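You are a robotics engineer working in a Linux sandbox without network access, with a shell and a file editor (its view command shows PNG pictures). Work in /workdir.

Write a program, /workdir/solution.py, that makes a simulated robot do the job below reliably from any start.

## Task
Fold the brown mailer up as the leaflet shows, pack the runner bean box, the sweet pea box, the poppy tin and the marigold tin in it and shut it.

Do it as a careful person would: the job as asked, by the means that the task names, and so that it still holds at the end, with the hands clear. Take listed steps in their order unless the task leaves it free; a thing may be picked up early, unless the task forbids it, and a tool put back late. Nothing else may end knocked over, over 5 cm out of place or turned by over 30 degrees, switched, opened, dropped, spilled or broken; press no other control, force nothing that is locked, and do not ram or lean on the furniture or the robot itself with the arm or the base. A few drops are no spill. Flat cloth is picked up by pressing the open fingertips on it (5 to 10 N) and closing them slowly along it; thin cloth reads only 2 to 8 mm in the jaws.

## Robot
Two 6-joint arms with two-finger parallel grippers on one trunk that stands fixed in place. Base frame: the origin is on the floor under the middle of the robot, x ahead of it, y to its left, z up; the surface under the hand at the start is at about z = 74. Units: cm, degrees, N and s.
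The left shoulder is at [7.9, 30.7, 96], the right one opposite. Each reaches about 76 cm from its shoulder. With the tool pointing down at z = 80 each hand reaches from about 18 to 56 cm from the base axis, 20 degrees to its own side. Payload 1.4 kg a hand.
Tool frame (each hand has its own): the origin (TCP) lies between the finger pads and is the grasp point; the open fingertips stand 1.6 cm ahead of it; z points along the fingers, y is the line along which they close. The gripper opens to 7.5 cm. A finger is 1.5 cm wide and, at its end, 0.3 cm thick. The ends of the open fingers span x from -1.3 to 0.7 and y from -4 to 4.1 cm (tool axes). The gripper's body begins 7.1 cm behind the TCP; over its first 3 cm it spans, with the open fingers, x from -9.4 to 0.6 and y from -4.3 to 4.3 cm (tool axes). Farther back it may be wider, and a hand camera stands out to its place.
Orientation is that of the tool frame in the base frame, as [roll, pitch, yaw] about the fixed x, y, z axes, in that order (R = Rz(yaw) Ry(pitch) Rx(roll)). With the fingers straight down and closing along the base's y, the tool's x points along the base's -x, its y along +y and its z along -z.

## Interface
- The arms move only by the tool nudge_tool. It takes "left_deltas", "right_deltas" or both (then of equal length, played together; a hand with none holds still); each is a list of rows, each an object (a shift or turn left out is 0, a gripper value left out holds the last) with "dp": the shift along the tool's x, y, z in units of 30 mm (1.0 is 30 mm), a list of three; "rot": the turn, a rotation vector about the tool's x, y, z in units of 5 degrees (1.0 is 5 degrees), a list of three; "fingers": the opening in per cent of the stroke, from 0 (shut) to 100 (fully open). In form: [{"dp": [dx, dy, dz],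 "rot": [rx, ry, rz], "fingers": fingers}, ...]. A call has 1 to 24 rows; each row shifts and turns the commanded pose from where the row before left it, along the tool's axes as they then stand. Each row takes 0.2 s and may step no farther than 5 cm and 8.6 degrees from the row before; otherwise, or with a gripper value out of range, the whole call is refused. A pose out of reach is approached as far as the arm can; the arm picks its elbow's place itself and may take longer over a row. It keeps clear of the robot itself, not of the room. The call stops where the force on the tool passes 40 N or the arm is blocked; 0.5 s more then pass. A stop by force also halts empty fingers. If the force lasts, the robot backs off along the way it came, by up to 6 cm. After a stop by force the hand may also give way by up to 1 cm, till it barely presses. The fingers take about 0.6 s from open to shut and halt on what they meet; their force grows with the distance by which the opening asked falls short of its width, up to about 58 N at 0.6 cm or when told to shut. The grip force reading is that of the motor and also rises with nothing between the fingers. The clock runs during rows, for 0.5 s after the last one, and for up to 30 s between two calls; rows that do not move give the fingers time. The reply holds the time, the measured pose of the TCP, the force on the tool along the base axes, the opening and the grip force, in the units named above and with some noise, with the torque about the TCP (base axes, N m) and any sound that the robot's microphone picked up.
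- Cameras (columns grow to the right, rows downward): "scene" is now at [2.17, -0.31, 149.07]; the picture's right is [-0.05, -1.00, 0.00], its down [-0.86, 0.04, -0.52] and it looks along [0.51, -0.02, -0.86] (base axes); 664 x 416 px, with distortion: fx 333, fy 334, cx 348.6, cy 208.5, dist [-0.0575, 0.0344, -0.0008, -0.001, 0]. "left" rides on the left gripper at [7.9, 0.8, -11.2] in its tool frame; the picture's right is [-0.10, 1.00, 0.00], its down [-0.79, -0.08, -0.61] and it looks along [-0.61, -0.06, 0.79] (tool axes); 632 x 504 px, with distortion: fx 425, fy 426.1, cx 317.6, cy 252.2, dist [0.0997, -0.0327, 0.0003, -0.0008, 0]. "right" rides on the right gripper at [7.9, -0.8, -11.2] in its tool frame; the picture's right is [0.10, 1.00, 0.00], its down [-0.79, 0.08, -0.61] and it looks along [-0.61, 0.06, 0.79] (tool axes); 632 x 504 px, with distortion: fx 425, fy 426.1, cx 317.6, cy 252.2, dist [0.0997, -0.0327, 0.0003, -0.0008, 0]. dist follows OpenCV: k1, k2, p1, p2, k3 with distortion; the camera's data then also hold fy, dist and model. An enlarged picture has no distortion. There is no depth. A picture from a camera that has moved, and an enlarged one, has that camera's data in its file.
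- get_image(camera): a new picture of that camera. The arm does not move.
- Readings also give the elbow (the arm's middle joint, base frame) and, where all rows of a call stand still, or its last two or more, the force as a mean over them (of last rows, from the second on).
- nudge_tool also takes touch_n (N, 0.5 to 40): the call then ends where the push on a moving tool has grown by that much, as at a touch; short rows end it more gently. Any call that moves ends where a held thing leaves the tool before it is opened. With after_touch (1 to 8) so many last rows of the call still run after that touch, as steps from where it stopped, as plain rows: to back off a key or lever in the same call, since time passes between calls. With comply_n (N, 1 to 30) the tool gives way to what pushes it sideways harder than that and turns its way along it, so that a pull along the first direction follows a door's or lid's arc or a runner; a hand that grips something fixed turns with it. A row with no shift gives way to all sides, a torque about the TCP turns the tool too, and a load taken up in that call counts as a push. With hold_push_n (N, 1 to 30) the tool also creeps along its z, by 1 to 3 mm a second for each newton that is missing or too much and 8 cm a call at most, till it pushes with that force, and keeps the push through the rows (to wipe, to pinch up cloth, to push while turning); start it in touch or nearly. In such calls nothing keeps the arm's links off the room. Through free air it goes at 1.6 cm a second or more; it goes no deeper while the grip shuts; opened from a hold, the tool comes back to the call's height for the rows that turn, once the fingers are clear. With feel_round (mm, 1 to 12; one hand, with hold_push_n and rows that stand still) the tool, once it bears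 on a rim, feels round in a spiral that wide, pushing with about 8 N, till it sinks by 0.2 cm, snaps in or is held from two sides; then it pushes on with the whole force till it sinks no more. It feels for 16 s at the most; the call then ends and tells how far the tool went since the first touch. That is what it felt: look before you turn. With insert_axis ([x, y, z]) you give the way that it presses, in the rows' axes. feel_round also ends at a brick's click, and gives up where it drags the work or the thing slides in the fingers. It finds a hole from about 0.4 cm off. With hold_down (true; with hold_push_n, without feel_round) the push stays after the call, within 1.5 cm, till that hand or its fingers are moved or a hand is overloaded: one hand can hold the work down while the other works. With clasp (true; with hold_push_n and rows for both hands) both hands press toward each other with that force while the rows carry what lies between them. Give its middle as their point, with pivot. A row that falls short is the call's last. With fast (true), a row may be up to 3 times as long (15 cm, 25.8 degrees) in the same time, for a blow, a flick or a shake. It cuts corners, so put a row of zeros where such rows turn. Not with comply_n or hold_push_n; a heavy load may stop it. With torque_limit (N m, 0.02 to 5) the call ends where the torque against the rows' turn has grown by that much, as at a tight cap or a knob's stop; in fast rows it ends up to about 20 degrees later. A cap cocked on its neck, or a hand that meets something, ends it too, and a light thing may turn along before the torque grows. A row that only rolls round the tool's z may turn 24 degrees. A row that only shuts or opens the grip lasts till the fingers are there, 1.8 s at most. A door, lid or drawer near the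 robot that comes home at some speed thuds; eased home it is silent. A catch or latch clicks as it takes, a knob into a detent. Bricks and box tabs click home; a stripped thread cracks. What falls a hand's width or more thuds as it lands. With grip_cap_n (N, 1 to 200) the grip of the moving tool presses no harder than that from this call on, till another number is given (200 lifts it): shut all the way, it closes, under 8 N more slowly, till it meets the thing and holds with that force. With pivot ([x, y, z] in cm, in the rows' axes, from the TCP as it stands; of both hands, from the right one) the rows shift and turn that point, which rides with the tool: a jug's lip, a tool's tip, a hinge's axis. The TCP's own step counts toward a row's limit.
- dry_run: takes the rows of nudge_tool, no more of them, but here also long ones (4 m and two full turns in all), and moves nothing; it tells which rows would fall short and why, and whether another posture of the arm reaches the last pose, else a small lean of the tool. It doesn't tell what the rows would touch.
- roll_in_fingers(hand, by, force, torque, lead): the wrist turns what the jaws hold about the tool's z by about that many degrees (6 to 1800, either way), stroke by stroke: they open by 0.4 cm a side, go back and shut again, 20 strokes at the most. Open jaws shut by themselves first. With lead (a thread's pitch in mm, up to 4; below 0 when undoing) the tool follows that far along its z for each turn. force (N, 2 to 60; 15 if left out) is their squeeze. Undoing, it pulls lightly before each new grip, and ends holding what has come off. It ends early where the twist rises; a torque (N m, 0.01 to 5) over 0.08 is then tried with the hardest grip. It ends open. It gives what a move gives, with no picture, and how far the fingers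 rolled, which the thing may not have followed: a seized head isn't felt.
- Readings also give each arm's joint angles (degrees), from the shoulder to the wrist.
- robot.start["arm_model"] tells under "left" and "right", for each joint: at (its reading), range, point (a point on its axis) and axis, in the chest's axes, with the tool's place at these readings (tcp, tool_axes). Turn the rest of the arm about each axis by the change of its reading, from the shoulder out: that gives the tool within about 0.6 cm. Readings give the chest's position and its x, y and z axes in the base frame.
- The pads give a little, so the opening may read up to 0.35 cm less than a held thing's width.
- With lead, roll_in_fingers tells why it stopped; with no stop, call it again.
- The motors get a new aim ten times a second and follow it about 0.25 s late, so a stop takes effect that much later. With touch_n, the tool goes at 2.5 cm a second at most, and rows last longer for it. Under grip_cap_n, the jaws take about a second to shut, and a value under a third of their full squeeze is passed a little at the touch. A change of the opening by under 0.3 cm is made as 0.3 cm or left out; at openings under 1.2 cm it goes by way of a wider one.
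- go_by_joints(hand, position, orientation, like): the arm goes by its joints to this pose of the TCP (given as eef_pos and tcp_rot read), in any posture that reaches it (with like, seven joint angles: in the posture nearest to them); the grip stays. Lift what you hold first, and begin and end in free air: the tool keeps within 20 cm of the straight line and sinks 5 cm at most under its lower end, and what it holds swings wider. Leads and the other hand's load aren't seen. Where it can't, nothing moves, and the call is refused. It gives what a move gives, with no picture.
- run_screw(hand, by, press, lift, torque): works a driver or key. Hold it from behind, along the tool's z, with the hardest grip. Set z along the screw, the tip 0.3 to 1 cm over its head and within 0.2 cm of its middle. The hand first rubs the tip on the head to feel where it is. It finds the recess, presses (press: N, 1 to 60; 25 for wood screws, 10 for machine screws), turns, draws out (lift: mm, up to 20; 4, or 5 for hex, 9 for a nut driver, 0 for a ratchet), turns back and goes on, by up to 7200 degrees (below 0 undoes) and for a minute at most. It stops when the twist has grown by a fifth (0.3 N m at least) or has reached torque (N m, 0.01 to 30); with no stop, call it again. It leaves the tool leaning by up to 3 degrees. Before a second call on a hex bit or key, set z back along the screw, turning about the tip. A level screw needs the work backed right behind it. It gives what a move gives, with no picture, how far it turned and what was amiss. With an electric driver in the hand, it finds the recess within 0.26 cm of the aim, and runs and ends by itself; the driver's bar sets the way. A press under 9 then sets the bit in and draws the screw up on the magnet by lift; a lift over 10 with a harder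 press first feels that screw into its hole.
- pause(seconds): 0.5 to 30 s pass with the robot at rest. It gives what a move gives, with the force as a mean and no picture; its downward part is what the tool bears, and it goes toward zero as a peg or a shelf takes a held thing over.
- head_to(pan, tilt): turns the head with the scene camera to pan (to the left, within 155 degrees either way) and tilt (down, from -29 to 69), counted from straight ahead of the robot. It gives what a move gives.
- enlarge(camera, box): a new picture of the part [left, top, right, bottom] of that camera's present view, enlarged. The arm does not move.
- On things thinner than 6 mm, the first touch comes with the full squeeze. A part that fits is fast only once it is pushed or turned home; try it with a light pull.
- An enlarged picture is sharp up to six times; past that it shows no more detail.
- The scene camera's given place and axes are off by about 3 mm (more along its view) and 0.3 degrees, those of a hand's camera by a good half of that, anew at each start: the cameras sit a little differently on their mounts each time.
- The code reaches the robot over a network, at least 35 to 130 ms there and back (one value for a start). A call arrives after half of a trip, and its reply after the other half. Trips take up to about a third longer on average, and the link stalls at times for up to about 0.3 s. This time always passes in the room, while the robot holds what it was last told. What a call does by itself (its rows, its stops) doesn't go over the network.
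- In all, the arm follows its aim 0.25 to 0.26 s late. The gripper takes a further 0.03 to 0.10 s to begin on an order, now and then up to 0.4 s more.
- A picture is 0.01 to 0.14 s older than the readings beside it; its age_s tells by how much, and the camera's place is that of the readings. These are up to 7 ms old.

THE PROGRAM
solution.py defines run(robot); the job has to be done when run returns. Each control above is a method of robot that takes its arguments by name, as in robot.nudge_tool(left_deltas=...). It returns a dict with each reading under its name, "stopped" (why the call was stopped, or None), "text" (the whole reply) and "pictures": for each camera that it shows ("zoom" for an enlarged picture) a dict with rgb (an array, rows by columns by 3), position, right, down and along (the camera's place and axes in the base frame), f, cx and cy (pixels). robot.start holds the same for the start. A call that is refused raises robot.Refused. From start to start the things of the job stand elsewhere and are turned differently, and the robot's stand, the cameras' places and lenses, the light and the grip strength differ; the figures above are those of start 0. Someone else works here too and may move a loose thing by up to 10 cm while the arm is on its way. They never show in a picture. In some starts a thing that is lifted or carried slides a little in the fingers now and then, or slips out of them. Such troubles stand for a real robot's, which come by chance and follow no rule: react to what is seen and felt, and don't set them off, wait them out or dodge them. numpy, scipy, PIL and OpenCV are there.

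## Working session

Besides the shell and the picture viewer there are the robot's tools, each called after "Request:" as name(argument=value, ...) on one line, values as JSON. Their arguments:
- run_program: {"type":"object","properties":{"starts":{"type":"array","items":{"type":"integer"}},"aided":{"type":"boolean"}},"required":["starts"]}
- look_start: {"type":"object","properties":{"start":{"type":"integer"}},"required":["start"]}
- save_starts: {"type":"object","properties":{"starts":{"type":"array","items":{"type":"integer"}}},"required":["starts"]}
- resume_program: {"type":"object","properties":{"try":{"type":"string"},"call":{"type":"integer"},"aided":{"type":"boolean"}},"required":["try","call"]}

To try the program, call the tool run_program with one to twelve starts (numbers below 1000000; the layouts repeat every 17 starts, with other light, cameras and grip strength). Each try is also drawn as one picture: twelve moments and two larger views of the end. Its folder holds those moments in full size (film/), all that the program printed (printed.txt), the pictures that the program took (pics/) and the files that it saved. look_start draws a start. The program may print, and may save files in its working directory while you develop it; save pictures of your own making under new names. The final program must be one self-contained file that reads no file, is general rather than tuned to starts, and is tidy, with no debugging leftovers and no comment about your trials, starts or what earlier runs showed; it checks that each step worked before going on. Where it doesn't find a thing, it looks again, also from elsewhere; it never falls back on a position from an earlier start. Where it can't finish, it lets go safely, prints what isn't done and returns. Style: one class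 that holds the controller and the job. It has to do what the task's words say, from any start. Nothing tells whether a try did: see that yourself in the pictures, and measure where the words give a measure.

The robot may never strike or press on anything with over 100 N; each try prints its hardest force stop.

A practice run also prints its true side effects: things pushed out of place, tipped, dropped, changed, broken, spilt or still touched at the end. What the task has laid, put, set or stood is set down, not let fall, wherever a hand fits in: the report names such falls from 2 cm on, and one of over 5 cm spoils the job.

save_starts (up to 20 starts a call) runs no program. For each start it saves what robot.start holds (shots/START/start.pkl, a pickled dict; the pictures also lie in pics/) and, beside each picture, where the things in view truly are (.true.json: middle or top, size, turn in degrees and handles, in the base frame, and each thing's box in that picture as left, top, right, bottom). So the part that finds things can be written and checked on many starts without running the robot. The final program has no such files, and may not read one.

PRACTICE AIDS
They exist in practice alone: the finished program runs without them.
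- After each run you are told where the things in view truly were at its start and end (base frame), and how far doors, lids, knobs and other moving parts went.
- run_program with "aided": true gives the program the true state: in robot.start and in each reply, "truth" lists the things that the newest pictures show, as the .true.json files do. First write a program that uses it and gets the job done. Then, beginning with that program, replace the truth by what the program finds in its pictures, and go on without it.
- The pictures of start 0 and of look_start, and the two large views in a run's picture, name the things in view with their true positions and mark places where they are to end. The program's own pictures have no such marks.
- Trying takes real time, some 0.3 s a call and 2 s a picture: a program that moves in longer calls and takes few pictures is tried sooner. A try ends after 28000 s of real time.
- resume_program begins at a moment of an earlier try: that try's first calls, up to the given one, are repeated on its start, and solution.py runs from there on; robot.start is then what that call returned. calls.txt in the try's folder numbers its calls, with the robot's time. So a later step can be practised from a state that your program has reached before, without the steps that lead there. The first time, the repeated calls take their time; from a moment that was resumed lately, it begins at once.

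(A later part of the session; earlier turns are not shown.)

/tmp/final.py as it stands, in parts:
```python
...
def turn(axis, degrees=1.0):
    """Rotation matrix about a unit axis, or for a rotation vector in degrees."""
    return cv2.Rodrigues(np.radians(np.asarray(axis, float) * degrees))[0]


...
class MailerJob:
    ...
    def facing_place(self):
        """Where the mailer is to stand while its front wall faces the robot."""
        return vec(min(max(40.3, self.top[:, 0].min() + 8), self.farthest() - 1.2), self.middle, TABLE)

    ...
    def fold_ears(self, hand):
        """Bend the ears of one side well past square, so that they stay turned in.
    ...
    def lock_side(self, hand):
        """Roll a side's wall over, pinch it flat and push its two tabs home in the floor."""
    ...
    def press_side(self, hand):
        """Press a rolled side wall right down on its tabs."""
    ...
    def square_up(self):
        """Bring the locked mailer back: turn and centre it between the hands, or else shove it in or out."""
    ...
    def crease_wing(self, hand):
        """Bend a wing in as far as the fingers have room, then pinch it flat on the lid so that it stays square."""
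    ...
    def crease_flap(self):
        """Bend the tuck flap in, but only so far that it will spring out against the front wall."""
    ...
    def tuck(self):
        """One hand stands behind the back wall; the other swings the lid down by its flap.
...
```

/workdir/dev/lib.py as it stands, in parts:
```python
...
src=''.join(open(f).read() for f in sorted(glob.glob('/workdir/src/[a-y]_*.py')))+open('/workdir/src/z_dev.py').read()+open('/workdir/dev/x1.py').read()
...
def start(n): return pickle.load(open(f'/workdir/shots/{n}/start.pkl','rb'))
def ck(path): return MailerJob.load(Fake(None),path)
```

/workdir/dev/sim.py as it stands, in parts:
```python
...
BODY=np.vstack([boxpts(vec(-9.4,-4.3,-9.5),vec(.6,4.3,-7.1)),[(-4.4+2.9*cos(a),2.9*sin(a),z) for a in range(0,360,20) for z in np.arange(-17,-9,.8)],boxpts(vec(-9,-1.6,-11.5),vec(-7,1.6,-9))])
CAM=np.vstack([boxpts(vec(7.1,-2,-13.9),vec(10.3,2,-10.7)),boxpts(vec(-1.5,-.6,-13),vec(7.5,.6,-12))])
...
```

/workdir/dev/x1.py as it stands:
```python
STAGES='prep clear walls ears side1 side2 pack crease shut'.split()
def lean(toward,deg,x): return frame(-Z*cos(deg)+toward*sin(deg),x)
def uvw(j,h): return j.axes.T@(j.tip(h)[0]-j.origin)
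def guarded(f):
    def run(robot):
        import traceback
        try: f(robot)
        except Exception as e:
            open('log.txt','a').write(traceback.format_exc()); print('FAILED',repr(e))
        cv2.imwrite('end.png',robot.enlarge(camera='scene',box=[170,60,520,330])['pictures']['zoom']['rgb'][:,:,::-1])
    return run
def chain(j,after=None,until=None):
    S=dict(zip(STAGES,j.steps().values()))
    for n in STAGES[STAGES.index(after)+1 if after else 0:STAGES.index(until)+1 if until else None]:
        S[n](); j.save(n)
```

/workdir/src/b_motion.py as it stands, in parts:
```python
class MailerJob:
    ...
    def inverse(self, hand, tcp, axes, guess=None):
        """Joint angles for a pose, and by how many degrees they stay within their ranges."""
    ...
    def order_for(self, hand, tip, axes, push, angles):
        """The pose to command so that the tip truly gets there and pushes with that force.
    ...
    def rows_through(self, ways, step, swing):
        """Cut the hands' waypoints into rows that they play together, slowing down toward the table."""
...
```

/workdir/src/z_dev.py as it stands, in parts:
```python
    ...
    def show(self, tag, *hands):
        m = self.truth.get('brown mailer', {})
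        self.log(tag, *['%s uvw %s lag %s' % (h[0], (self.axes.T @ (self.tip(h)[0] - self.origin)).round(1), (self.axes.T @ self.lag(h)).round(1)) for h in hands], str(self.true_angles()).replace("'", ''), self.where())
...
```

Request:
run_program(starts=[115,116], aided=true)

```text
start 115: the program ran to its end; ended at 578 s after 248 calls; force stops 0; side effects: none; picture: runs/096_start115/film.png
truly, at the start (base frame, cm): brown mailer middle [27.0, 11.5, 74.1], turned -123.0 degrees; runner bean box middle [42.6, 44.3, 75.0], turned -136.0 degrees; brown mailer inside top [27.3, 11.3, 74.3], turned -123.0 degrees; sweet pea box middle [31.2, 42.4, 74.9], turned -174.0 degrees; poppy tin middle [41.3, -24.1, 74.8], turned -62.0 degrees; marigold tin middle [23.2, -31.4, 74.8], turned -159.0 degrees; brown mailer left outer wall middle [34.1, 22.4, 74.1], turned to -0.0 degrees (shut 90.0, open 0.0); brown mailer left wall top middle [35.8, 25.1, 74.1], turned to 0.0 degrees (shut 90.0, open 0.0); brown mailer left front ear middle [26.6, 26.4, 74.1], turned to -0.0 degrees (shut 90.0, open 0.0); brown mailer left inner wall middle [37.6, 27.8, 74.1], turned to 0.0 degrees (shut 90.0, open 0.0); brown mailer left back ear middle [40.7, 17.2, 74.1], turned to 0.0 degrees (shut 90.0, open 0.0); brown mailer front wall middle [19.8, 16.2, 74.1], turned to 0.0 degrees (shut 90.0, open 0.0); brown mailer back wall middle [34.2, 6.8, 74.1], turned to -0.0 degrees (shut 90.0, open 0.0); brown mailer left lid wing middle [47.3, 11.5, 74.1], turned to 0.0 degrees (shut 90.0, open 0.0); brown mailer lid middle [41.2, 2.3, 74.1], turned to -0.0 degrees (shut 90.0, open 0.0); brown mailer right outer wall middle [19.9, 0.6, 74.1], turned to -0.0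 degrees (shut 90.0, open 0.0)
truly, at the end (base frame, cm): brown mailer middle [39.2, 3.3, 74.1], turned -91.0 degrees; runner bean box middle [42.6, 44.3, 75.0], turned -136.0 degrees; brown mailer inside top [39.6, 3.3, 74.3], turned -91.0 degrees; sweet pea box middle [34.3, 54.6, 74.9], turned -140.0 degrees; poppy tin middle [51.8, -38.9, 74.8], turned -12.0 degrees; marigold tin middle [38.0, -42.9, 74.8], turned -143.0 degrees; brown mailer left lid wing middle [45.1, 14.3, 85.5], turned to 0.7 degrees (shut 90.0, open 0.0); brown mailer left wall top middle [39.3, 13.1, 80.0], turned to 82.4 degrees (shut 90.0, open 0.0); brown mailer left outer wall middle [39.3, 13.4, 77.1], turned to 89.6 degrees (shut 90.0, open 0.0); brown mailer left inner wall middle [39.3, 12.7, 77.2], turned to 96.8 degrees (shut 90.0, open 0.0); brown mailer right lid wing middle [44.8, -7.8, 85.5], turned to 0.5 degrees (shut 90.0, open 0.0)
truly, parts that move: brown mailer left outer wall turns from 90 (shut) to 0 (open) degrees: -0 at the start, -0 to 90.5 on the way, 89.6 at the end; brown mailer left wall top turns from 90 (shut) to 0 (open) degrees: 0 at the start, 0 to 98.8 on the way, 82.4 at the end; brown mailer left front ear turns from 90 (shut) to 0 (open) degrees: -0 at the start, -9.8 to 171.5 on the way, 90 at the end; brown mailer left inner wall turns from 90 (shut) to 0 (open) degrees: 0 at the start, 0 to 108.3 on the way, 96.8 at the end; brown mailer left back ear turns from 90 (shut) to 0 (open) degrees: 0 at the start, -21 to 154.4 on the way, 89.7 at the end; brown mailer front wall turns from 90 (shut) to 0 (open) degrees: 0 at the start, 0 to 141 on the way, 89.4 at the end; brown mailer back wall turns from 90 (shut) to 0 (open) degrees: -0 at the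 start, -0 to 145.2 on the way, 89.3 at the end; brown mailer left lid wing turns from 90 (shut) to 0 (open) degrees: 0 at the start, 0 to 0.7 on the way, 0.7 at the end

start 116: the program ran to its end; ended at 641 s after 275 calls; force stops 0; side effects: none; picture: runs/096_start116/film.png
truly, at the start (base frame, cm): brown mailer middle [41.6, -19.6, 74.1], turned 13.0 degrees; runner bean box middle [59.2, 8.7, 75.0], turned -46.0 degrees; brown mailer inside top [41.5, -19.2, 74.3], turned 13.0 degrees; sweet pea box middle [47.4, 26.3, 74.9], turned 68.0 degrees; poppy tin middle [43.5, -49.5, 74.8], turned 111.0 degrees; marigold tin middle [37.0, -38.8, 74.8], turned -14.0 degrees; brown mailer left front ear middle [31.5, -30.5, 74.1], turned to -0.0 degrees (shut 90.0, open 0.0); brown mailer front wall middle [43.5, -27.9, 74.1], turned to 0.0 degrees (shut 90.0, open 0.0); brown mailer left outer wall middle [28.9, -22.5, 74.1], turned to -0.0 degrees (shut 90.0, open 0.0); brown mailer left wall top middle [25.8, -23.2, 74.1], turned to -0.0 degrees (shut 90.0, open 0.0); brown mailer left inner wall middle [22.7, -23.9, 74.1], turned to -0.0 degrees (shut 90.0, open 0.0); brown mailer left back ear middle [27.8, -14.1, 74.1], turned to 0.0 degrees (shut 90.0, open 0.0); brown mailer right front ear middle [55.4, -25.2, 74.1], turned to -0.0 degrees (shut 90.0, open 0.0); brown mailer back wall middle [39.7, -11.3, 74.1], turned to -0.0 degrees (shut 90.0, open 0.0); brown mailer right outer wall middle [54.3, -16.8, 74.1], turned to -0.0 degrees (shut 90.0, open 0.0); brown mailer right wall top middle [57.5, -16.1, 74.1], turned to 0.0 degrees (shut 90.0, open 0.0)
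truly, at the end (base frame, cm): brown mailer middle [41.4, -4.1, 74.1], turned -90.0 degrees; runner bean box middle [53.8, 38.8, 75.0], turned 10.0 degrees; brown mailer inside top [41.8, -4.1, 74.3], turned -90.0 degrees; sweet pea box middle [40.0, 39.0, 74.9], turned 15.0 degrees; poppy tin middle [43.5, -49.5, 74.8], turned 111.0 degrees; marigold tin middle [30.5, -54.4, 74.8], turned -46.0 degrees; brown mailer right lid wing middle [47.1, -15.2, 85.5], turned to 1.0 degrees (shut 90.0, open 0.0); brown mailer right wall top middle [41.3, -13.9, 80.0], turned to 82.9 degrees (shut 90.0, open 0.0); brown mailer right front ear middle [38.2, -13.9, 76.9], turned to 89.5 degrees (shut 90.0, open 0.0); brown mailer right outer wall middle [41.3, -14.2, 77.1], turned to 89.5 degrees (shut 90.0, open 0.0); drain plate middle [39.0, 76.5, 74.9], turned -90.0 degrees; brown mailer right inner wall middle [41.3, -13.5, 77.2], turned to 96.3 degrees (shut 90.0, open 0.0); brown mailer right back ear middle [44.5, -13.9, 76.9], turned to 89.5 degrees (shut 90.0, open 0.0)
truly, parts that move: brown mailer left front ear turns from 90 (shut) to 0 (open) degrees: -0 at the start, -18.4 to 157.5 on the way, 89.5 at the end; brown mailer front wall turns from 90 (shut) to 0 (open) degrees: 0 at the start, 0 to 144.5 on the way, 89.4 at the end; brown mailer left outer wall turns from 90 (shut) to 0 (open) degrees: -0 at the start, -0 to 90.5 on the way, 89.5 at the end; brown mailer left wall top turns from 90 (shut) to 0 (open) degrees: -0 at the start, -0 to 98.7 on the way, 83.4 at the end; brown mailer left inner wall turns from 90 (shut) to 0 (open) degrees: -0 at the start, -0 to 107.5 on the way, 95.8 at the end; brown mailer left back ear turns from 90 (shut) to 0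 (open) degrees: 0 at the start, -23 to 152.3 on the way, 89.5 at the end; brown mailer right front ear turns from 90 (shut) to 0 (open) degrees: -0 at the start, -16.1 to 170.1 on the way, 89.5 at the end; brown mailer back wall turns from 90 (shut) to 0 (open) degrees: -0 at the start, -0 to 145.9 on the way, 89.3 at the end
```

```bash
cd /workdir; grep -E "LOOK|carry|!!|INTERR|slide|route" runs/096_start115/log.txt | cut -c1-170 | head -20; echo; grep -E "!!|INTERR" runs/096_start116/log.txt | cut -c1-170; awk '$1>=186&&$1<=262{printf "%s:%s:%s ", $1,$2,substr($4,1,2)}' runs/095_start116/calls.txt; cat > /tmp/show.py <<'E'
def run(robot):
    print(robot.start['text'][:1500])
E
cp /tmp/show.py solution.py
```

```text
[112/98] slide 16.1 -> 0.3 [array([-11.4,  11.9]), array([ 9.1, 22.7])] 9 [0, 0, 15, 15]
[226/127] LOOK1 32.8 7.2/179 front:85 back:84 mis 0.000 | err -0.1 0.3/-0 
[226/127] carry left 8
[248/133] LOOK2 37.9 3.6/-101 front:83 back:84 lbe:-7 rbe:-6 mis 0.000 | err 0.4 0.2/1 
[248/133] carry left 9
[269/139] LOOK3 38.6 3.5/-90 front:82 back:82 lbe:-8 rbe:-8 mis 0.000 | err 0.4 0.1/1 
[338/154] LOOK4 38.9 3.4/-89 front:72 back:69 lbe:-8 rfe:98 rbe:92 mis 0.000 | err 0.4 0.0/0 
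[408/170] LOOK5 39.3 3.5/-91 front:76 back:69 lfe:102 lbe:94 rfe:99 rbe:93 mis 0.000 | err 0.4 0.0/0 
[460/193] !! ['stopped in row 4 (right hand): the held thing left the tool; the commanded pose is now the measured one']
[464/195] !! ['stopped in row 4 (right hand): the held thing left the tool; the commanded pose is now the measured one']
[481/207] LOOK6 39.0 3.2/-91 front:87 back:86 lfe:106 lbe:94 rfe:96 rbe:94 ro:89 rt:85 ri:93 mis 0.000 | err 0.3 -0.0/0 
[502/212] LOOK7 39.1 3.2/-90 front:89 back:90 lfe:105 lbe:93 mis 0.000 | err 0.3 0.1/1 
[540/229] !! ['stopped in row 4 (left hand): the held thing left the tool; the commanded pose is now the measured one']
[560/242] LOOK8 39.2 3.0/-90 front:89 back:90 lfe:90 lbe:97 lo:90 lt:86 li:93 mis 0.000 | err 0.4 0.1/1 lt:80 li:99 lbe:90
[577/247] LOOK9 39.2 3.0/-90 front:89 back:90 mis 0.000 | err 0.3 -0.0/1 

[524/220] !! ['stopped in row 2 (right hand): the held thing left the tool; the commanded pose is now the measured one']
[529/223] !! ['stopped in row 4 (right hand): the held thing left the tool; the commanded pose is now the measured one']
[601/255] !! ['stopped in row 2 (left hand): the held thing left the tool; the commanded pose is now the measured one']
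[606/258] !! ['stopped in row 4 (left hand): the held thing left the tool; the commanded pose is now the measured one']
186:467.7:nu 187:470.0:nu 188:471.2:nu 189:472.6:nu 190:474.2:nu 191:476.1:nu 192:478.2:nu 193:479.9:nu 194:481.1:nu 195:482.6:nu 196:483.8:nu 197:485.4:nu 198:487.3:nu 199:488.7:nu 200:489.9:nu 201:491.0:nu 202:492.0:nu 203:494.2:nu 204:495.3:nu 205:497.1:nu 206:501.1:nu 207:501.9:go 208:502.7:go 209:502.8:en 210:516.0:nu 211:520.2:nu 212:521.0:nu 213:525.4:nu 214:525.4:en 215:532.9:nu 216:534.1:nu 217:535.0:nu 218:537.8:nu 219:539.8:nu 220:541.4:nu 221:543.9:nu 222:545.7:nu 223:548.5:nu 224:550.1:nu 225:554.3:nu 226:556.5:nu 227:557.9:nu 228:559.6:nu 229:561.0:nu 230:564.0:nu 231:569.5:nu 232:570.9:nu 233:571.6:go 234:572.4:go 235:572.5:en 236:583.3:nu 237:584.4:nu 238:585.4:nu 239:588.8:nu 240:589.9:nu 241:591.1:nu 242:592.1:nu 243:593.2:nu 244:594.2:nu 245:596.1:nu 246:597.3:nu 247:598.2:nu 248:600.0:nu 249:601.5:nu 250:602.5:nu 251:603.9:nu 252:605.0:nu 253:606.7:nu 254:607.6:nu 255:609.8:nu 256:611.0:nu 257:612.8:nu 258:618.2:nu 259:619.6:nu 260:620.4:go 261:621.2:go 262:621.2:en 
```

Request:
resume_program(try="095_start115", call=156)

```text
start 115: the program ran to its end; ended at 304 s after 0 calls; force stops 0; side effects: seed mailer is still touched; picture: runs/097_start115/film.png
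truly, at the start (base frame, cm): brown mailer middle [27.0, 11.5, 74.1], turned -123.0 degrees; runner bean box middle [42.6, 44.3, 75.0], turned -136.0 degrees; brown mailer inside top [27.3, 11.3, 74.3], turned -123.0 degrees; sweet pea box middle [31.2, 42.4, 74.9], turned -174.0 degrees; poppy tin middle [41.3, -24.1, 74.8], turned -62.0 degrees; marigold tin middle [23.2, -31.4, 74.8], turned -159.0 degrees; brown mailer left outer wall middle [34.1, 22.4, 74.1], turned to -0.0 degrees (shut 90.0, open 0.0); brown mailer left wall top middle [35.8, 25.1, 74.1], turned to 0.0 degrees (shut 90.0, open 0.0); brown mailer left front ear middle [26.6, 26.4, 74.1], turned to -0.0 degrees (shut 90.0, open 0.0); brown mailer left inner wall middle [37.6, 27.8, 74.1], turned to 0.0 degrees (shut 90.0, open 0.0); brown mailer left back ear middle [40.7, 17.2, 74.1], turned to 0.0 degrees (shut 90.0, open 0.0); brown mailer front wall middle [19.8, 16.2, 74.1], turned to 0.0 degrees (shut 90.0, open 0.0); brown mailer back wall middle [34.2, 6.8, 74.1], turned to -0.0 degrees (shut 90.0, open 0.0); brown mailer left lid wing middle [47.3, 11.5, 74.1], turned to 0.0 degrees (shut 90.0, open 0.0); brown mailer lid middle [41.2, 2.3, 74.1], turned to -0.0 degrees (shut 90.0, open 0.0); brown mailer right outer wall middle [19.9, 0.6, 74.1], turned to -0.0 degrees (shut 90.0, open 0.0)
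truly, at the end (base frame, cm): brown mailer middle [38.3, 4.2, 74.1], turned -90.0 degrees; runner bean box middle [42.6, 44.3, 75.0], turned -136.0 degrees; brown mailer inside top [38.7, 4.2, 74.3], turned -90.0 degrees; sweet pea box middle [34.3, 54.6, 74.9], turned -139.0 degrees; poppy tin middle [51.8, -38.9, 74.8], turned -12.0 degrees; marigold tin middle [38.0, -42.9, 74.8], turned -143.0 degrees; brown mailer front wall middle [32.0, 4.2, 76.9], turned to 76.2 degrees (shut 90.0, open 0.0); brown mailer left front ear middle [32.0, 16.5, 76.8], turned to -0.9 degrees (shut 90.0, open 0.0); brown mailer back wall middle [44.3, 4.2, 77.0], turned to 82.7 degrees (shut 90.0, open 0.0); brown mailer left outer wall middle [38.3, 17.2, 74.2], turned to 0.5 degrees (shut 90.0, open 0.0); brown mailer left wall top middle [38.3, 20.5, 74.2], turned to 0.0 degrees (shut 90.0, open 0.0); brown mailer left back ear middle [44.8, 16.4, 76.8], turned to -9.8 degrees (shut 90.0, open 0.0); brown mailer lid middle [45.3, 4.2, 85.4], turned to 0.9 degrees (shut 90.0, open 0.0); brown mailer right front ear middle [31.9, -8.0, 76.8], turned to -0.9 degrees (shut 90.0, open 0.0); brown mailer left lid wing middle [45.3, 15.3, 85.5], turned to 0.1 degrees (shut 90.0, open 0.0); brown mailer left inner wall middle [38.4, 23.6, 74.2], turned to 0.0 degrees (shut 90.0, open 0.0)
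truly, parts that move: brown mailer left outer wall turns from 90 (shut) to 0 (open) degrees: -0 at the start, -0 to 2.7 on the way, 0.5 at the end; brown mailer left wall top turns from 90 (shut) to 0 (open) degrees: 0 at the start, 0 to 0 on the way, 0 at the end; brown mailer left front ear turns from 90 (shut) to 0 (open) degrees: -0 at the start, -8.9 to 0.1 on the way, -0.9 at the end; brown mailer left inner wall turns from 90 (shut) to 0 (open) degrees: 0 at the start, 0 to 0 on the way, 0 at the end; brown mailer left back ear turns from 90 (shut) to 0 (open) degrees: 0 at the start, -22.5 to 0.1 on the way, -9.8 at the end; brown mailer front wall turns from 90 (shut) to 0 (open) degrees: 0 at the start, 0 to 140.6 on the way, 76.2 at the end; brown mailer back wall turns from 90 (shut) to 0 (open) degrees: -0 at the start, -0 to 145.7 on the way, 82.7 at the end; brown mailer left lid wing turns from 90 (shut) to 0 (open) degrees: 0 at the start, 0 to 0.1 on the way, 0.1 at the end
time: 303.8
left_eef_pos: [34.33, 7.17, 75.6]
left_tcp_rot: [-150.0, 20.4, -169.1]
left_ft_force: [-4.0, 6.2, 24.4]
left_moment: [-0.03, 0.09, 0.03]
left_finger_gap: 0.0
left_gripper_force: 41.9
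left_joint angles: [29.8, 28.0, 0.0, 139.3, -21.7, 79.5, 38.5]
left_elbow: [18.5, 22.81, 119.31]
left hand out of reach, approached as far as the arm can: row 24 (row 24: the arm would meet the robot's body; short by 0.9 cm and 2.0 degrees)
right_eef_pos: [26.0, -45.27, 97.54]
right_tcp_rot: [177.9, -1.1, -177.1]
right_ft_force: [0.6, 0.4, 0.6]
right_moment: [0.0, -0.04, -0.01]
right_finger_gap: 0.0
right_gripper_force: 37.5
right_joint angles: [-32.3, 5.1, 0.0, 100.6, 76.5, 88.9, -35.1]
right_elbow: [9.7, -32.29, 122.3]
left joints allow a turn about the tool's z of: [160.0, -80.0]
chest position: [-0.03, 0.01, 96.02]
chest axes: [[1.0, 0.0, 0.0004], [0.0, 1.0, -0.0001], [-0.0004, 0.0001, 1.0]]
head pan, tilt: [-0.1, 62.0]
```

```bash
cd /workdir
sed -n 30,200p dev/sim.py | cut -c1-260; cat dev/lib.py | cut -c1-200; ls runs/096_start115/*.ck
```

```text
        rel=p[:,None,:2]-a; s=np.clip((rel*e).sum(-1)/(e*e).sum(-1),0,1); d=np.linalg.norm(rel-s[...,None]*e,axis=-1).min(1)
        ins=(e[:,0]*rel[...,1]-e[:,1]*rel[...,0]>=0).all(1); d[ins]=0
        dist=np.hypot(d,p[:,2]).min()-.14
        near=ins&(np.abs(p[:,2])<3)
        if dist<.2 and near.any() and p[near,2].min()<0<p[near,2].max(): dist=-min(-p[near,2].min(),p[near,2].max())-.14
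        out[n]=dist
    return out
def short(n): return ''.join(w[0] for w in n.split()) if ' ' in n else n
def check(j,ways,angles,tag='',lim=1.0,quiet=False):
    """ways: {hand:(tip,R,gap)}"""
    msg=[]; allp={}
    for h,w in ways.items():
        parts,q,m=hand_parts(j,h,w,w[2] or 0); allp[h]=np.vstack(list(parts.values()))
        s='%s q%s m%.0f'%(h[0],q.round().astype(int),m)
        for k,P in parts.items():
            s+=''.join(' %s/%s %.1f'%(k,short(n),d) for n,d in panel_dist(j,angles,P).items() if d<lim)
            if k!='finger' and P[:,2].min()<TABLE+lim: s+=' %s/table %.1f'%(k,P[:,2].min()-TABLE)
            dp=np.hypot(np.maximum(P[:,0]-15.4,0),np.maximum(np.abs(P[:,2]-85)-5.5,0)).min()
            if dp<2.5: s+=' %s/plate %.1f'%(k,dp)
        msg.append(s)
    if len(allp)==2: msg.append('hands %.1f'%cKDTree(allp['left']).query(allp['right'])[0].min())
    if not quiet: print(tag,' | '.join(msg))
def draw(j,ways,angles,eye=(-1,-.6,.6),s=11,size=520):
    a=-unit(vec(*eye)); r=unit(np.cross(a,Z+1e-3*X)); d=np.cross(a,r); c=j.at(0,0,8); items=[]
    im=np.full((size,size,3),255,np.uint8); px=lambda P:(np.c_[(P-c)@r,(P-c)@d]*s+size/2).astype(np.int32)
    for n,(R,t) in folded(angles).items():
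        P=j.origin+(PANELS[n].corners@R[:,:2].T+t)@j.axes.T; sh=.55+.45*abs((j.axes@R[:,2])@unit(vec(-.4,.3,.8)))
        items.append(((P.mean(0)-c)@a+(50 if P[:,2].max()<74.5 else 0),px(P),(int(110*sh),int(170*sh),int(215*sh))))
    for h,w in ways.items():
        parts,q,m=hand_parts(j,h,w,w[2] or 0); y=(parts['finger']-w[0])@w[1][:,1]; n=len(y)
        for P in (parts['finger'][0::2],parts['finger'][1::2],parts['body'][:len(boxpts(vec(-9.4,-4.3,-9.5),vec(.6,4.3,-7.1)))],parts['body'][-200:],parts['cam'][:120],parts['cam'][-60:],parts['wrist'],parts['fore']):
            items.append(((P.mean(0)-c)@a,cv2.convexHull(px(P))[:,0],(150,110,110) if h=='left' else (110,150,110)))
    for _,p,col in sorted(items,key=lambda i:-i[0]):
        o=im.copy(); cv2.fillPoly(o,[p],col); im=cv2.addWeighted(o,.8,im,.2,0); cv2.polylines(im,[p],True,(0,0,0),1)
    return im
def sheet(ims,cols=3):
    while len(ims)%cols: ims.append(ims[0]*0)
    cv2.imwrite('/workdir/pics/a.png',np.vstack([np.hstack(ims[i:i+cols]) for i in range(0,len(ims),cols)]))
def job(x,y,yaw):
    j=MailerJob(Fake(start(0))); j.origin=vec(x,y,TABLE); j.axes=turn(Z,yaw); return j
def audit(j,fn,ignore=(),lim=.6,skip=()):
    """run fn with moves only checked: prints worst clearance per go call"""
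    import types,inspect
    class R:
        def __getattr__(s,k): return lambda **kw: j.reply
    j.robot=R(); j.st=lambda *a,**k:None; j.snap=j.st; j.log=j.st; j.save=j.st
    Q={}; seen={}
    def move(ways,step=4.0,swing=8.0,**o):
        line=[f.lineno for f in inspect.stack() if f.function not in('move','go')][0]
        rows=j.rows_through(ways,max(step,2.5),swing); worst={}
        def note(k,v,i):
            if k not in worst or v<worst[k][0]: worst[k]=(v,i)
        n=len(next(iter(rows.values())))
        for i in range(n):
            P={}
            for h in HANDS:
                if h in rows:
                    r=rows[h][i]; j.aim[h]=r if r.opening is not None else r._replace(opening=j.aim[h].opening)
                    (tcp,ax),q=j.order_for(h,r.tip,r.axes,np.zeros(3),Q.get(h,vec(0,40,90,30,90,0))); Q[h]=q; j.command[h]=(tcp,ax)
                r=j.aim[h]; ax=j.command[h][1]
                parts,q,m=hand_parts(j,h,(r.tip,ax),r.opening or 0,Q.get(h)); P[h]=np.vstack(list(parts.values()))
                if h not in rows: continue
                if m<5: note(h[0]+' margin',m,i)
                if q[2]<45: note(h[0]+' elbow',q[2],i)
                for k,p in parts.items():
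                    for nme,d in panel_dist(j,j.angles,p).items():
                        if d<lim and not(k=='finger' and any(g in nme for g in ignore)) and not any(g in nme for g in skip): note('%s %s/%s'%(h[0],k,short(nme)),d,i)
                    if p[:,2].min()<TABLE+(lim if k!='finger' else -.2): note('%s %s/table'%(h[0],k),p[:,2].min()-TABLE,i)
                    dp=np.hypot(np.maximum(p[:,0]-15.4,0),np.maximum(np.abs(p[:,2]-85)-5.5,0)).min()
                    if dp<3: note('%s %s/plate'%(h[0],k),dp,i)
            d=cKDTree(P['left']).query(P['right'],distance_upper_bound=7)[0].min()
            if d<6: note("hands",d,i) #',d,i)
        worst={k:v for k,v in worst.items() if v[0]<seen.get(k,99)-.3}; seen.update({k:v[0] for k,v in worst.items()})
        if worst: print('  >',src.split('\n')[line-1].strip()[:45],'|',', '.join('%s %.1f@%d/%d'%(k,v,i+1,n) for k,(v,i) in worst.items()))
        return True
    j.move=move; j.joints=lambda h,pose=None: j.inverse(h,*(pose or j.command[h]),Q.get(h))[0]
    for h in HANDS:
        if j.aim[h].opening is None: j.aim[h]=j.aim[h]._replace(opening=0)
    fn()
def layout(s):
    """job with the true layout of a start"""
    import json
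    st_=start(s); j=MailerJob(Fake(st_)); p=st_['pictures']['scene']
    T={t['name']:t for t in json.load(open(glob.glob(f'/workdir/shots/{s}/pics/*scene*.true.json')[0]))['things']}
    lf={0:77,1:78,2:68,3:67.5,4:67.5,5:74,6:78,7:73,8:73,9:68,10:67,11:83,12:62,13:57.5,14:73,15:67.5,16:72}
    x0=[27,28,18,9.5,18,24,28,23,23,18,17,33,12,8,23,18,22][s]; y0=[-62,-47,-67,-56,-52,-52,-62,-66,-63,-61,-52,-67,-51,-52,-68,-52,-52][s]
    rect=lambda a,b,c,d: np.array([(a,c),(b,c),(b,d),(a,d)],float)
    j.top=rect(max(x0,18.5),x0+70,y0,y0+119); j.leaflet=rect(x0+50,x0+67,y0+35,y0+84); j.middle=(y0+59.5)/2
    for k in PACKS:
        if k in T: j.packs[k]=Pack(vec(*T[k]['centre'][:2],TABLE),turn(Z,T[k]['yaw']),vec(*PACKS[k].size))
    if s==11: j.packs['runner bean box']=Pack(vec(73.7,17.8,TABLE),turn(Z,-89),vec(8.5,5.2,2))
    m=T['brown mailer']; j.origin=vec(*m['centre'][:2],TABLE); j.axes=turn(Z,m['yaw']); return j
def board_audit(j,fn,foot,lim=2.5):
    """worst distance of the arms from a board leaning 25 deg whose foot is at x=foot, and from the stand"""
    import inspect
    class R:
        def __getattr__(s,k): return lambda **kw: j.reply
    j.robot=R(); j.st=lambda *a,**k:None; j.sl=j.st; j.log=j.st; j.look=j.st; j.face_robot=j.st
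    Q={}
    def move(ways,step=4.0,swing=8.0,**o):
        line=[f.lineno for f in inspect.stack() if f.function not in('move','go')][0]
        rows=j.rows_through(ways,max(step,2.5),swing); worst={}
        for h in rows:
            for i,r in enumerate(rows[h]):
                j.aim[h]=r if r.opening is not None else r._replace(opening=j.aim[h].opening)
                j.command[h],Q[h]=j.order_for(h,r.tip,r.axes,np.zeros(3),Q.get(h,vec(0,40,90,30,90,0)))
                c,rad=j.arm_balls(h,Q[h],j.aim[h].opening or 0)
                lo,hi=j.chain[h]['range'].T
                for k,d in (('board',((foot-c[:,0])*cos(25)+(c[:,2]-TABLE)*sin(25)-rad).min()),('stand',(np.hypot(np.maximum(c[:,0]-STAND_FRONT,0),np.maximum(np.abs(c[:,2]-85)-5.5,0))-rad).min()),('margin',min((Q[h]-lo).min(),(hi-Q[h]).min())-2.5)):
                    if d<lim and d<worst.get((h,k),(9,))[0]: worst[h,k]=d,i+1,len(rows[h])
        if worst: print('  >',src.split('\n')[line-1].strip()[:70],'|',', '.join('%s %s %.1f@%d/%d'%(h[0],k,*v) for (h,k),v in worst.items()))
        return True
    j.move=move; j.joints=lambda h,pose=None: j.inverse(h,*(pose or j.command[h]),Q.get(h))[0]
    for h in HANDS:
        if j.aim[h].opening is None: j.aim[h]=j.aim[h]._replace(opening=0)
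    fn()
"""offline access to the src chunks"""
import glob,pickle,sys
src=''.join(open(f).read() for f in sorted(glob.glob('/workdir/src/[a-y]_*.py')))+open('/workdir/src/z_dev.py').read()+open('/workdir/dev/x1.py').read()
exec(compile(src,'all','exec'))
class Fake:
    class Refused(Exception): pass
    def __init__(s,start): s.start=start
def start(n): return pickle.load(open(f'/workdir/shots/{n}/start.pkl','rb'))
def ck(path): return MailerJob.load(Fake(None),path)
runs/096_start115/clear.ck
runs/096_start115/ears.ck
runs/096_start115/prep.ck
runs/096_start115/side1.ck
runs/096_start115/side2.ck
runs/096_start115/walls.ck
```

```bash
cd /workdir; cat > dev/stand.py <<'E'
"""least distance of the commanded poses from the stand: stand.py x y yaw"""
import sys; A=[float(a) for a in sys.argv[1:]]; sys.argv=sys.argv[:1]
exec(open('/workdir/dev/sim.py').read())
import inspect
def stand_audit(j,fn,lim=5.5):
    class R:
        def __getattr__(s,k): return lambda **kw: j.reply
    j.robot=R(); j.st=lambda *a,**k:None; j.sl=j.st; j.log=j.st; j.look=j.st; j.face_robot=j.st; j.dev_route=j.st
    Q={}; seen={}
    def move(ways,step=4.0,swing=8.0,**o):
        fr=[f for f in inspect.stack() if f.function not in('move','go')][0]
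        rows=j.rows_through(ways,max(step,2.5),swing)
        for h in rows:
            for i,r in enumerate(rows[h]):
                j.aim[h]=r if r.opening is not None else r._replace(opening=j.aim[h].opening)
                j.command[h],Q[h]=j.order_for(h,r.tip,r.axes,r.push,Q.get(h,EASY_POSTURE))
                tcp,ax=j.command[h]
                for k,P in (('cam',CAM),('body',BODY)):
                    p=tcp+P@ax.T; d=np.hypot(np.maximum(p[:,0]-15.4,0),np.maximum(np.abs(p[:,2]-85)-5.5,0)).min()
                    key=(fr.function,h[0],k)
                    if d<seen.get(key,(lim,))[0]: seen[key]=(round(d,1),round(Q[h][2]),src.split('\n')[fr.lineno-1].strip()[8:50])
        return True
    j.move=move; j.joints=lambda h,pose=None: j.inverse(h,*(pose or j.command[h]),Q.get(h))[0]
    j.lag=lambda h:np.zeros(3); j.gap=lambda h:.3 if 'grip_card' in [f.function for f in inspect.stack()[:3]] else 1.; j.clicks=2
    for h in HANDS:
        if j.aim[h].opening is None: j.aim[h]=j.aim[h]._replace(opening=0)
    fn()
    for k,v in seen.items(): print('  ',*k,*v)
def at(name):
    j=ck('096_start115/'+name); j.origin=vec(A[0],A[1],TABLE); j.axes=turn(Z,A[2]); return j
if __name__=='__main__':
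    for name,fn in (('walls',lambda:j.fold_ears('right')),('walls',lambda:j.fold_ears('left')),('ears',lambda:j.lock_side('right')),('side1',lambda:j.lock_side('left')),
                ('side1',lambda:j.press_side('right')),('side2',lambda:j.crease_wing('left')),('side2',lambda:j.crease_wing('right')),('side2',lambda:j.crease_flap()),('side2',lambda:j.tuck()),('side2',lambda:j.square_up())):
        j=at(name); stand_audit(j,fn)
E
OMP_NUM_THREADS=1 python3 dev/stand.py 38.3 4.2 -90; python3 - <<'E'
import sys
exec(open('/workdir/dev/sim.py').read())
R=Rotation.from_euler('xyz',[-150.0, 20.4, -169.1],degrees=True).as_matrix(); p=vec(34.33, 7.17, 75.6)+CAM@R.T
print(p.min(0),p.max(0))
j=ck('096_start115/walls'); print(j.errors['left'][:12], j.leaflet[:,0].min(), j.facing_place())
E
```

```text
   pin_floor l cam 0.1 139 {hand: self.way_to(hand, inside - 10 * axe
   fold_ears r cam 4.1 142 {hand: self.way_to(hand, first.tip + clear
   unpin l cam 0.8 139 {hand: [(tip, axes), (tip + Z, axes), (ins
   pin_floor r cam 0.8 125 {hand: self.way_to(hand, inside - 10 * axe
   fold_ears l cam 3.3 156 {hand: self.way_to(hand, first.tip + clear
   fold_ears l body 5.4 158 {hand: self.way_to(hand, first.tip + clear
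   unpin r cam 1.5 125 {hand: [(tip, axes), (tip + Z, axes), (ins
   pin_floor l cam 0.0 132 {hand: self.way_to(hand, inside - 10 * axe
   square_walls r cam 2.3 126 {hand: [back(65, u=16), (self.at(side * 17
   curl_side r cam 5.2 118 {hand: self.way_to(hand, *edge(50, 4)[:3])
   roll_side l cam 0.7 132 {OTHER[hand]: [self.aim[OTHER[hand]]._repl
   lock_side l cam 3.2 132 e({other: [(self.aim[other].tip + 0.7 * Z,
   unpin l cam 2.3 142 {hand: [(tip, axes), (tip + Z, axes), (ins
   pin_floor r cam 0.9 116 {hand: self.way_to(hand, inside - 10 * axe
   roll_side r cam 1.6 116 {OTHER[hand]: [self.aim[OTHER[hand]]._repl
   lock_side r cam 4.0 116 e({other: [(self.aim[other].tip + 0.7 * Z,
   lock_side l cam 5.4 125 {hand: [(self.at(side * 9.5, -3, 10), None
   unpin r cam 2.7 129 {hand: [(tip, axes), (tip + Z, axes), (ins
[19.4   8.22 79.76] [31.02 13.71 86.96]
[-0.22  0.27  0.32  0.24 -1.27  1.13  0.31 -0.22 -0.08 -0.06 -0.89  0.29] 57.0 [38.3  3.5 74. ]
```

```bash
cd /workdir && cp bak/final_095.py solution.py && wc -l solution.py src/*.py && cat dev/final.py && cat dev/b.sh && ls dev runs | tail -120
```

```text
  1898 solution.py
   336 src/a_head.py
   327 src/b_motion.py
   301 src/c_vision.py
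   255 src/d_packs.py
    84 src/e_slide.py
   353 src/f_fold.py
    44 src/g_pack.py
   142 src/h_lid.py
   103 src/i_job.py
    75 src/z_dev.py
  3918 total
"""build the final solution.py: src without the development lines"""
import ast,glob,sys,re
text=''.join(open(f).read() for f in sorted(glob.glob('/workdir/src/[a-y]_*.py')))
drop=set()
for n in ast.walk(ast.parse(text)):
    if isinstance(n,ast.Expr) and isinstance(n.value,ast.Call) and isinstance(n.value.func,ast.Attribute) and getattr(n.value.func.value,'id','')=='self':
        a=n.value.func.attr
        if a in('log','st','sl','trace') or a.startswith('dev_'): drop|=set(range(n.lineno,n.end_lineno+1))
text=''.join(l for k,l in enumerate(text.splitlines(True),1) if k not in drop).rstrip()+'\n\n\ndef run(robot):\n    MailerJob(robot).work()\n'
out=sys.argv[1] if len(sys.argv)>1 else '/workdir/solution.py'
open(out,'w').write(text); tree=ast.parse(text); g={}; exec(compile(text,out,'exec'),g)
names=[n for n in ast.walk(tree)]
used={n.id for n in names if isinstance(n,ast.Name) and isinstance(n.ctx,ast.Load)}|{n.attr for n in names if isinstance(n,ast.Attribute) and isinstance(n.ctx,ast.Load)}
print('unused globals/methods',[k for k in list(g)+list(vars(g['MailerJob'])) if k not in used and not k.startswith('__')])
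attrs={n.attr for n in names if isinstance(n,ast.Attribute) and getattr(n.value,'id','')=='self' and isinstance(n.ctx,ast.Store)}
print('unused attrs',attrs-used,'unknown attrs',{n.attr for n in names if isinstance(n,ast.Attribute) and getattr(n.value,'id','')=='self'}-attrs-set(vars(g['MailerJob'])))
for f in names:
    if isinstance(f,ast.FunctionDef):
        st={n.id for n in ast.walk(f) if isinstance(n,ast.Name) and isinstance(n.ctx,ast.Store)}|{a.arg for a in f.args.args}
        ld={n.id for n in ast.walk(f) if isinstance(n,ast.Name) and isinstance(n.ctx,ast.Load)}
        if st-ld-{'_','self'}: print('unused in',f.name,st-ld-{'_','self'})
print(len(text.splitlines()),'lines; long:',[k for k,l in enumerate(text.splitlines(),1) if len(l)>120])
#!/bin/bash
cd /workdir; cat src/[a-y]_*.py src/z_dev.py dev/x1.py "$@" > solution.py; python3 -m py_compile solution.py && python3 -c "exec(open('solution.py').read())"
056_start7
057_start11
058_start11
058_start12
058_start13
059_start0
059_start13
059_start16
059_start6
060_start1
060_start11
060_start13
060_start16
060_start6
061_start6
062_start6
063_start6
064_start6
065_start6
066_start6
067_start6
068_start1
068_start11
068_start13
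068_start3
068_start6
068_start9
069_start1
069_start11
069_start13
069_start15
069_start2
069_start3
069_start6
069_start9
070_start2
071_start2
072_start15
073_start1
073_start11
073_start13
073_start7
074_start19
074_start24
074_start26
074_start28
074_start30
075_start24
076_start24
077_start17
077_start20
077_start21
077_start22
077_start23
077_start25
078_start1
078_start10
078_start11
078_start12
078_start14
078_start15
078_start16
078_start17
079_start17
080_start17
081_start17
082_start17
083_start17
084_start17
085_start17
086_start17
087_start17
088_start34
088_start35
088_start36
088_start41
088_start43
088_start44
088_start46
088_start47
089_start54
089_start55
089_start56
089_start57
089_start59
089_start62
089_start64
089_start65
089_start66
089_start67
090_start55
091_start55
092_start1
092_start14
092_start7
093_start102
093_start103
093_start104
093_start105
093_start106
093_start107
093_start108
093_start109
093_start110
093_start111
094_start111
094_start13
095_start112
095_start113
095_start114
095_start115
095_start116
095_start117
095_start118
095_start123
095_start128
095_start130
096_start115
096_start116
097_start115
```

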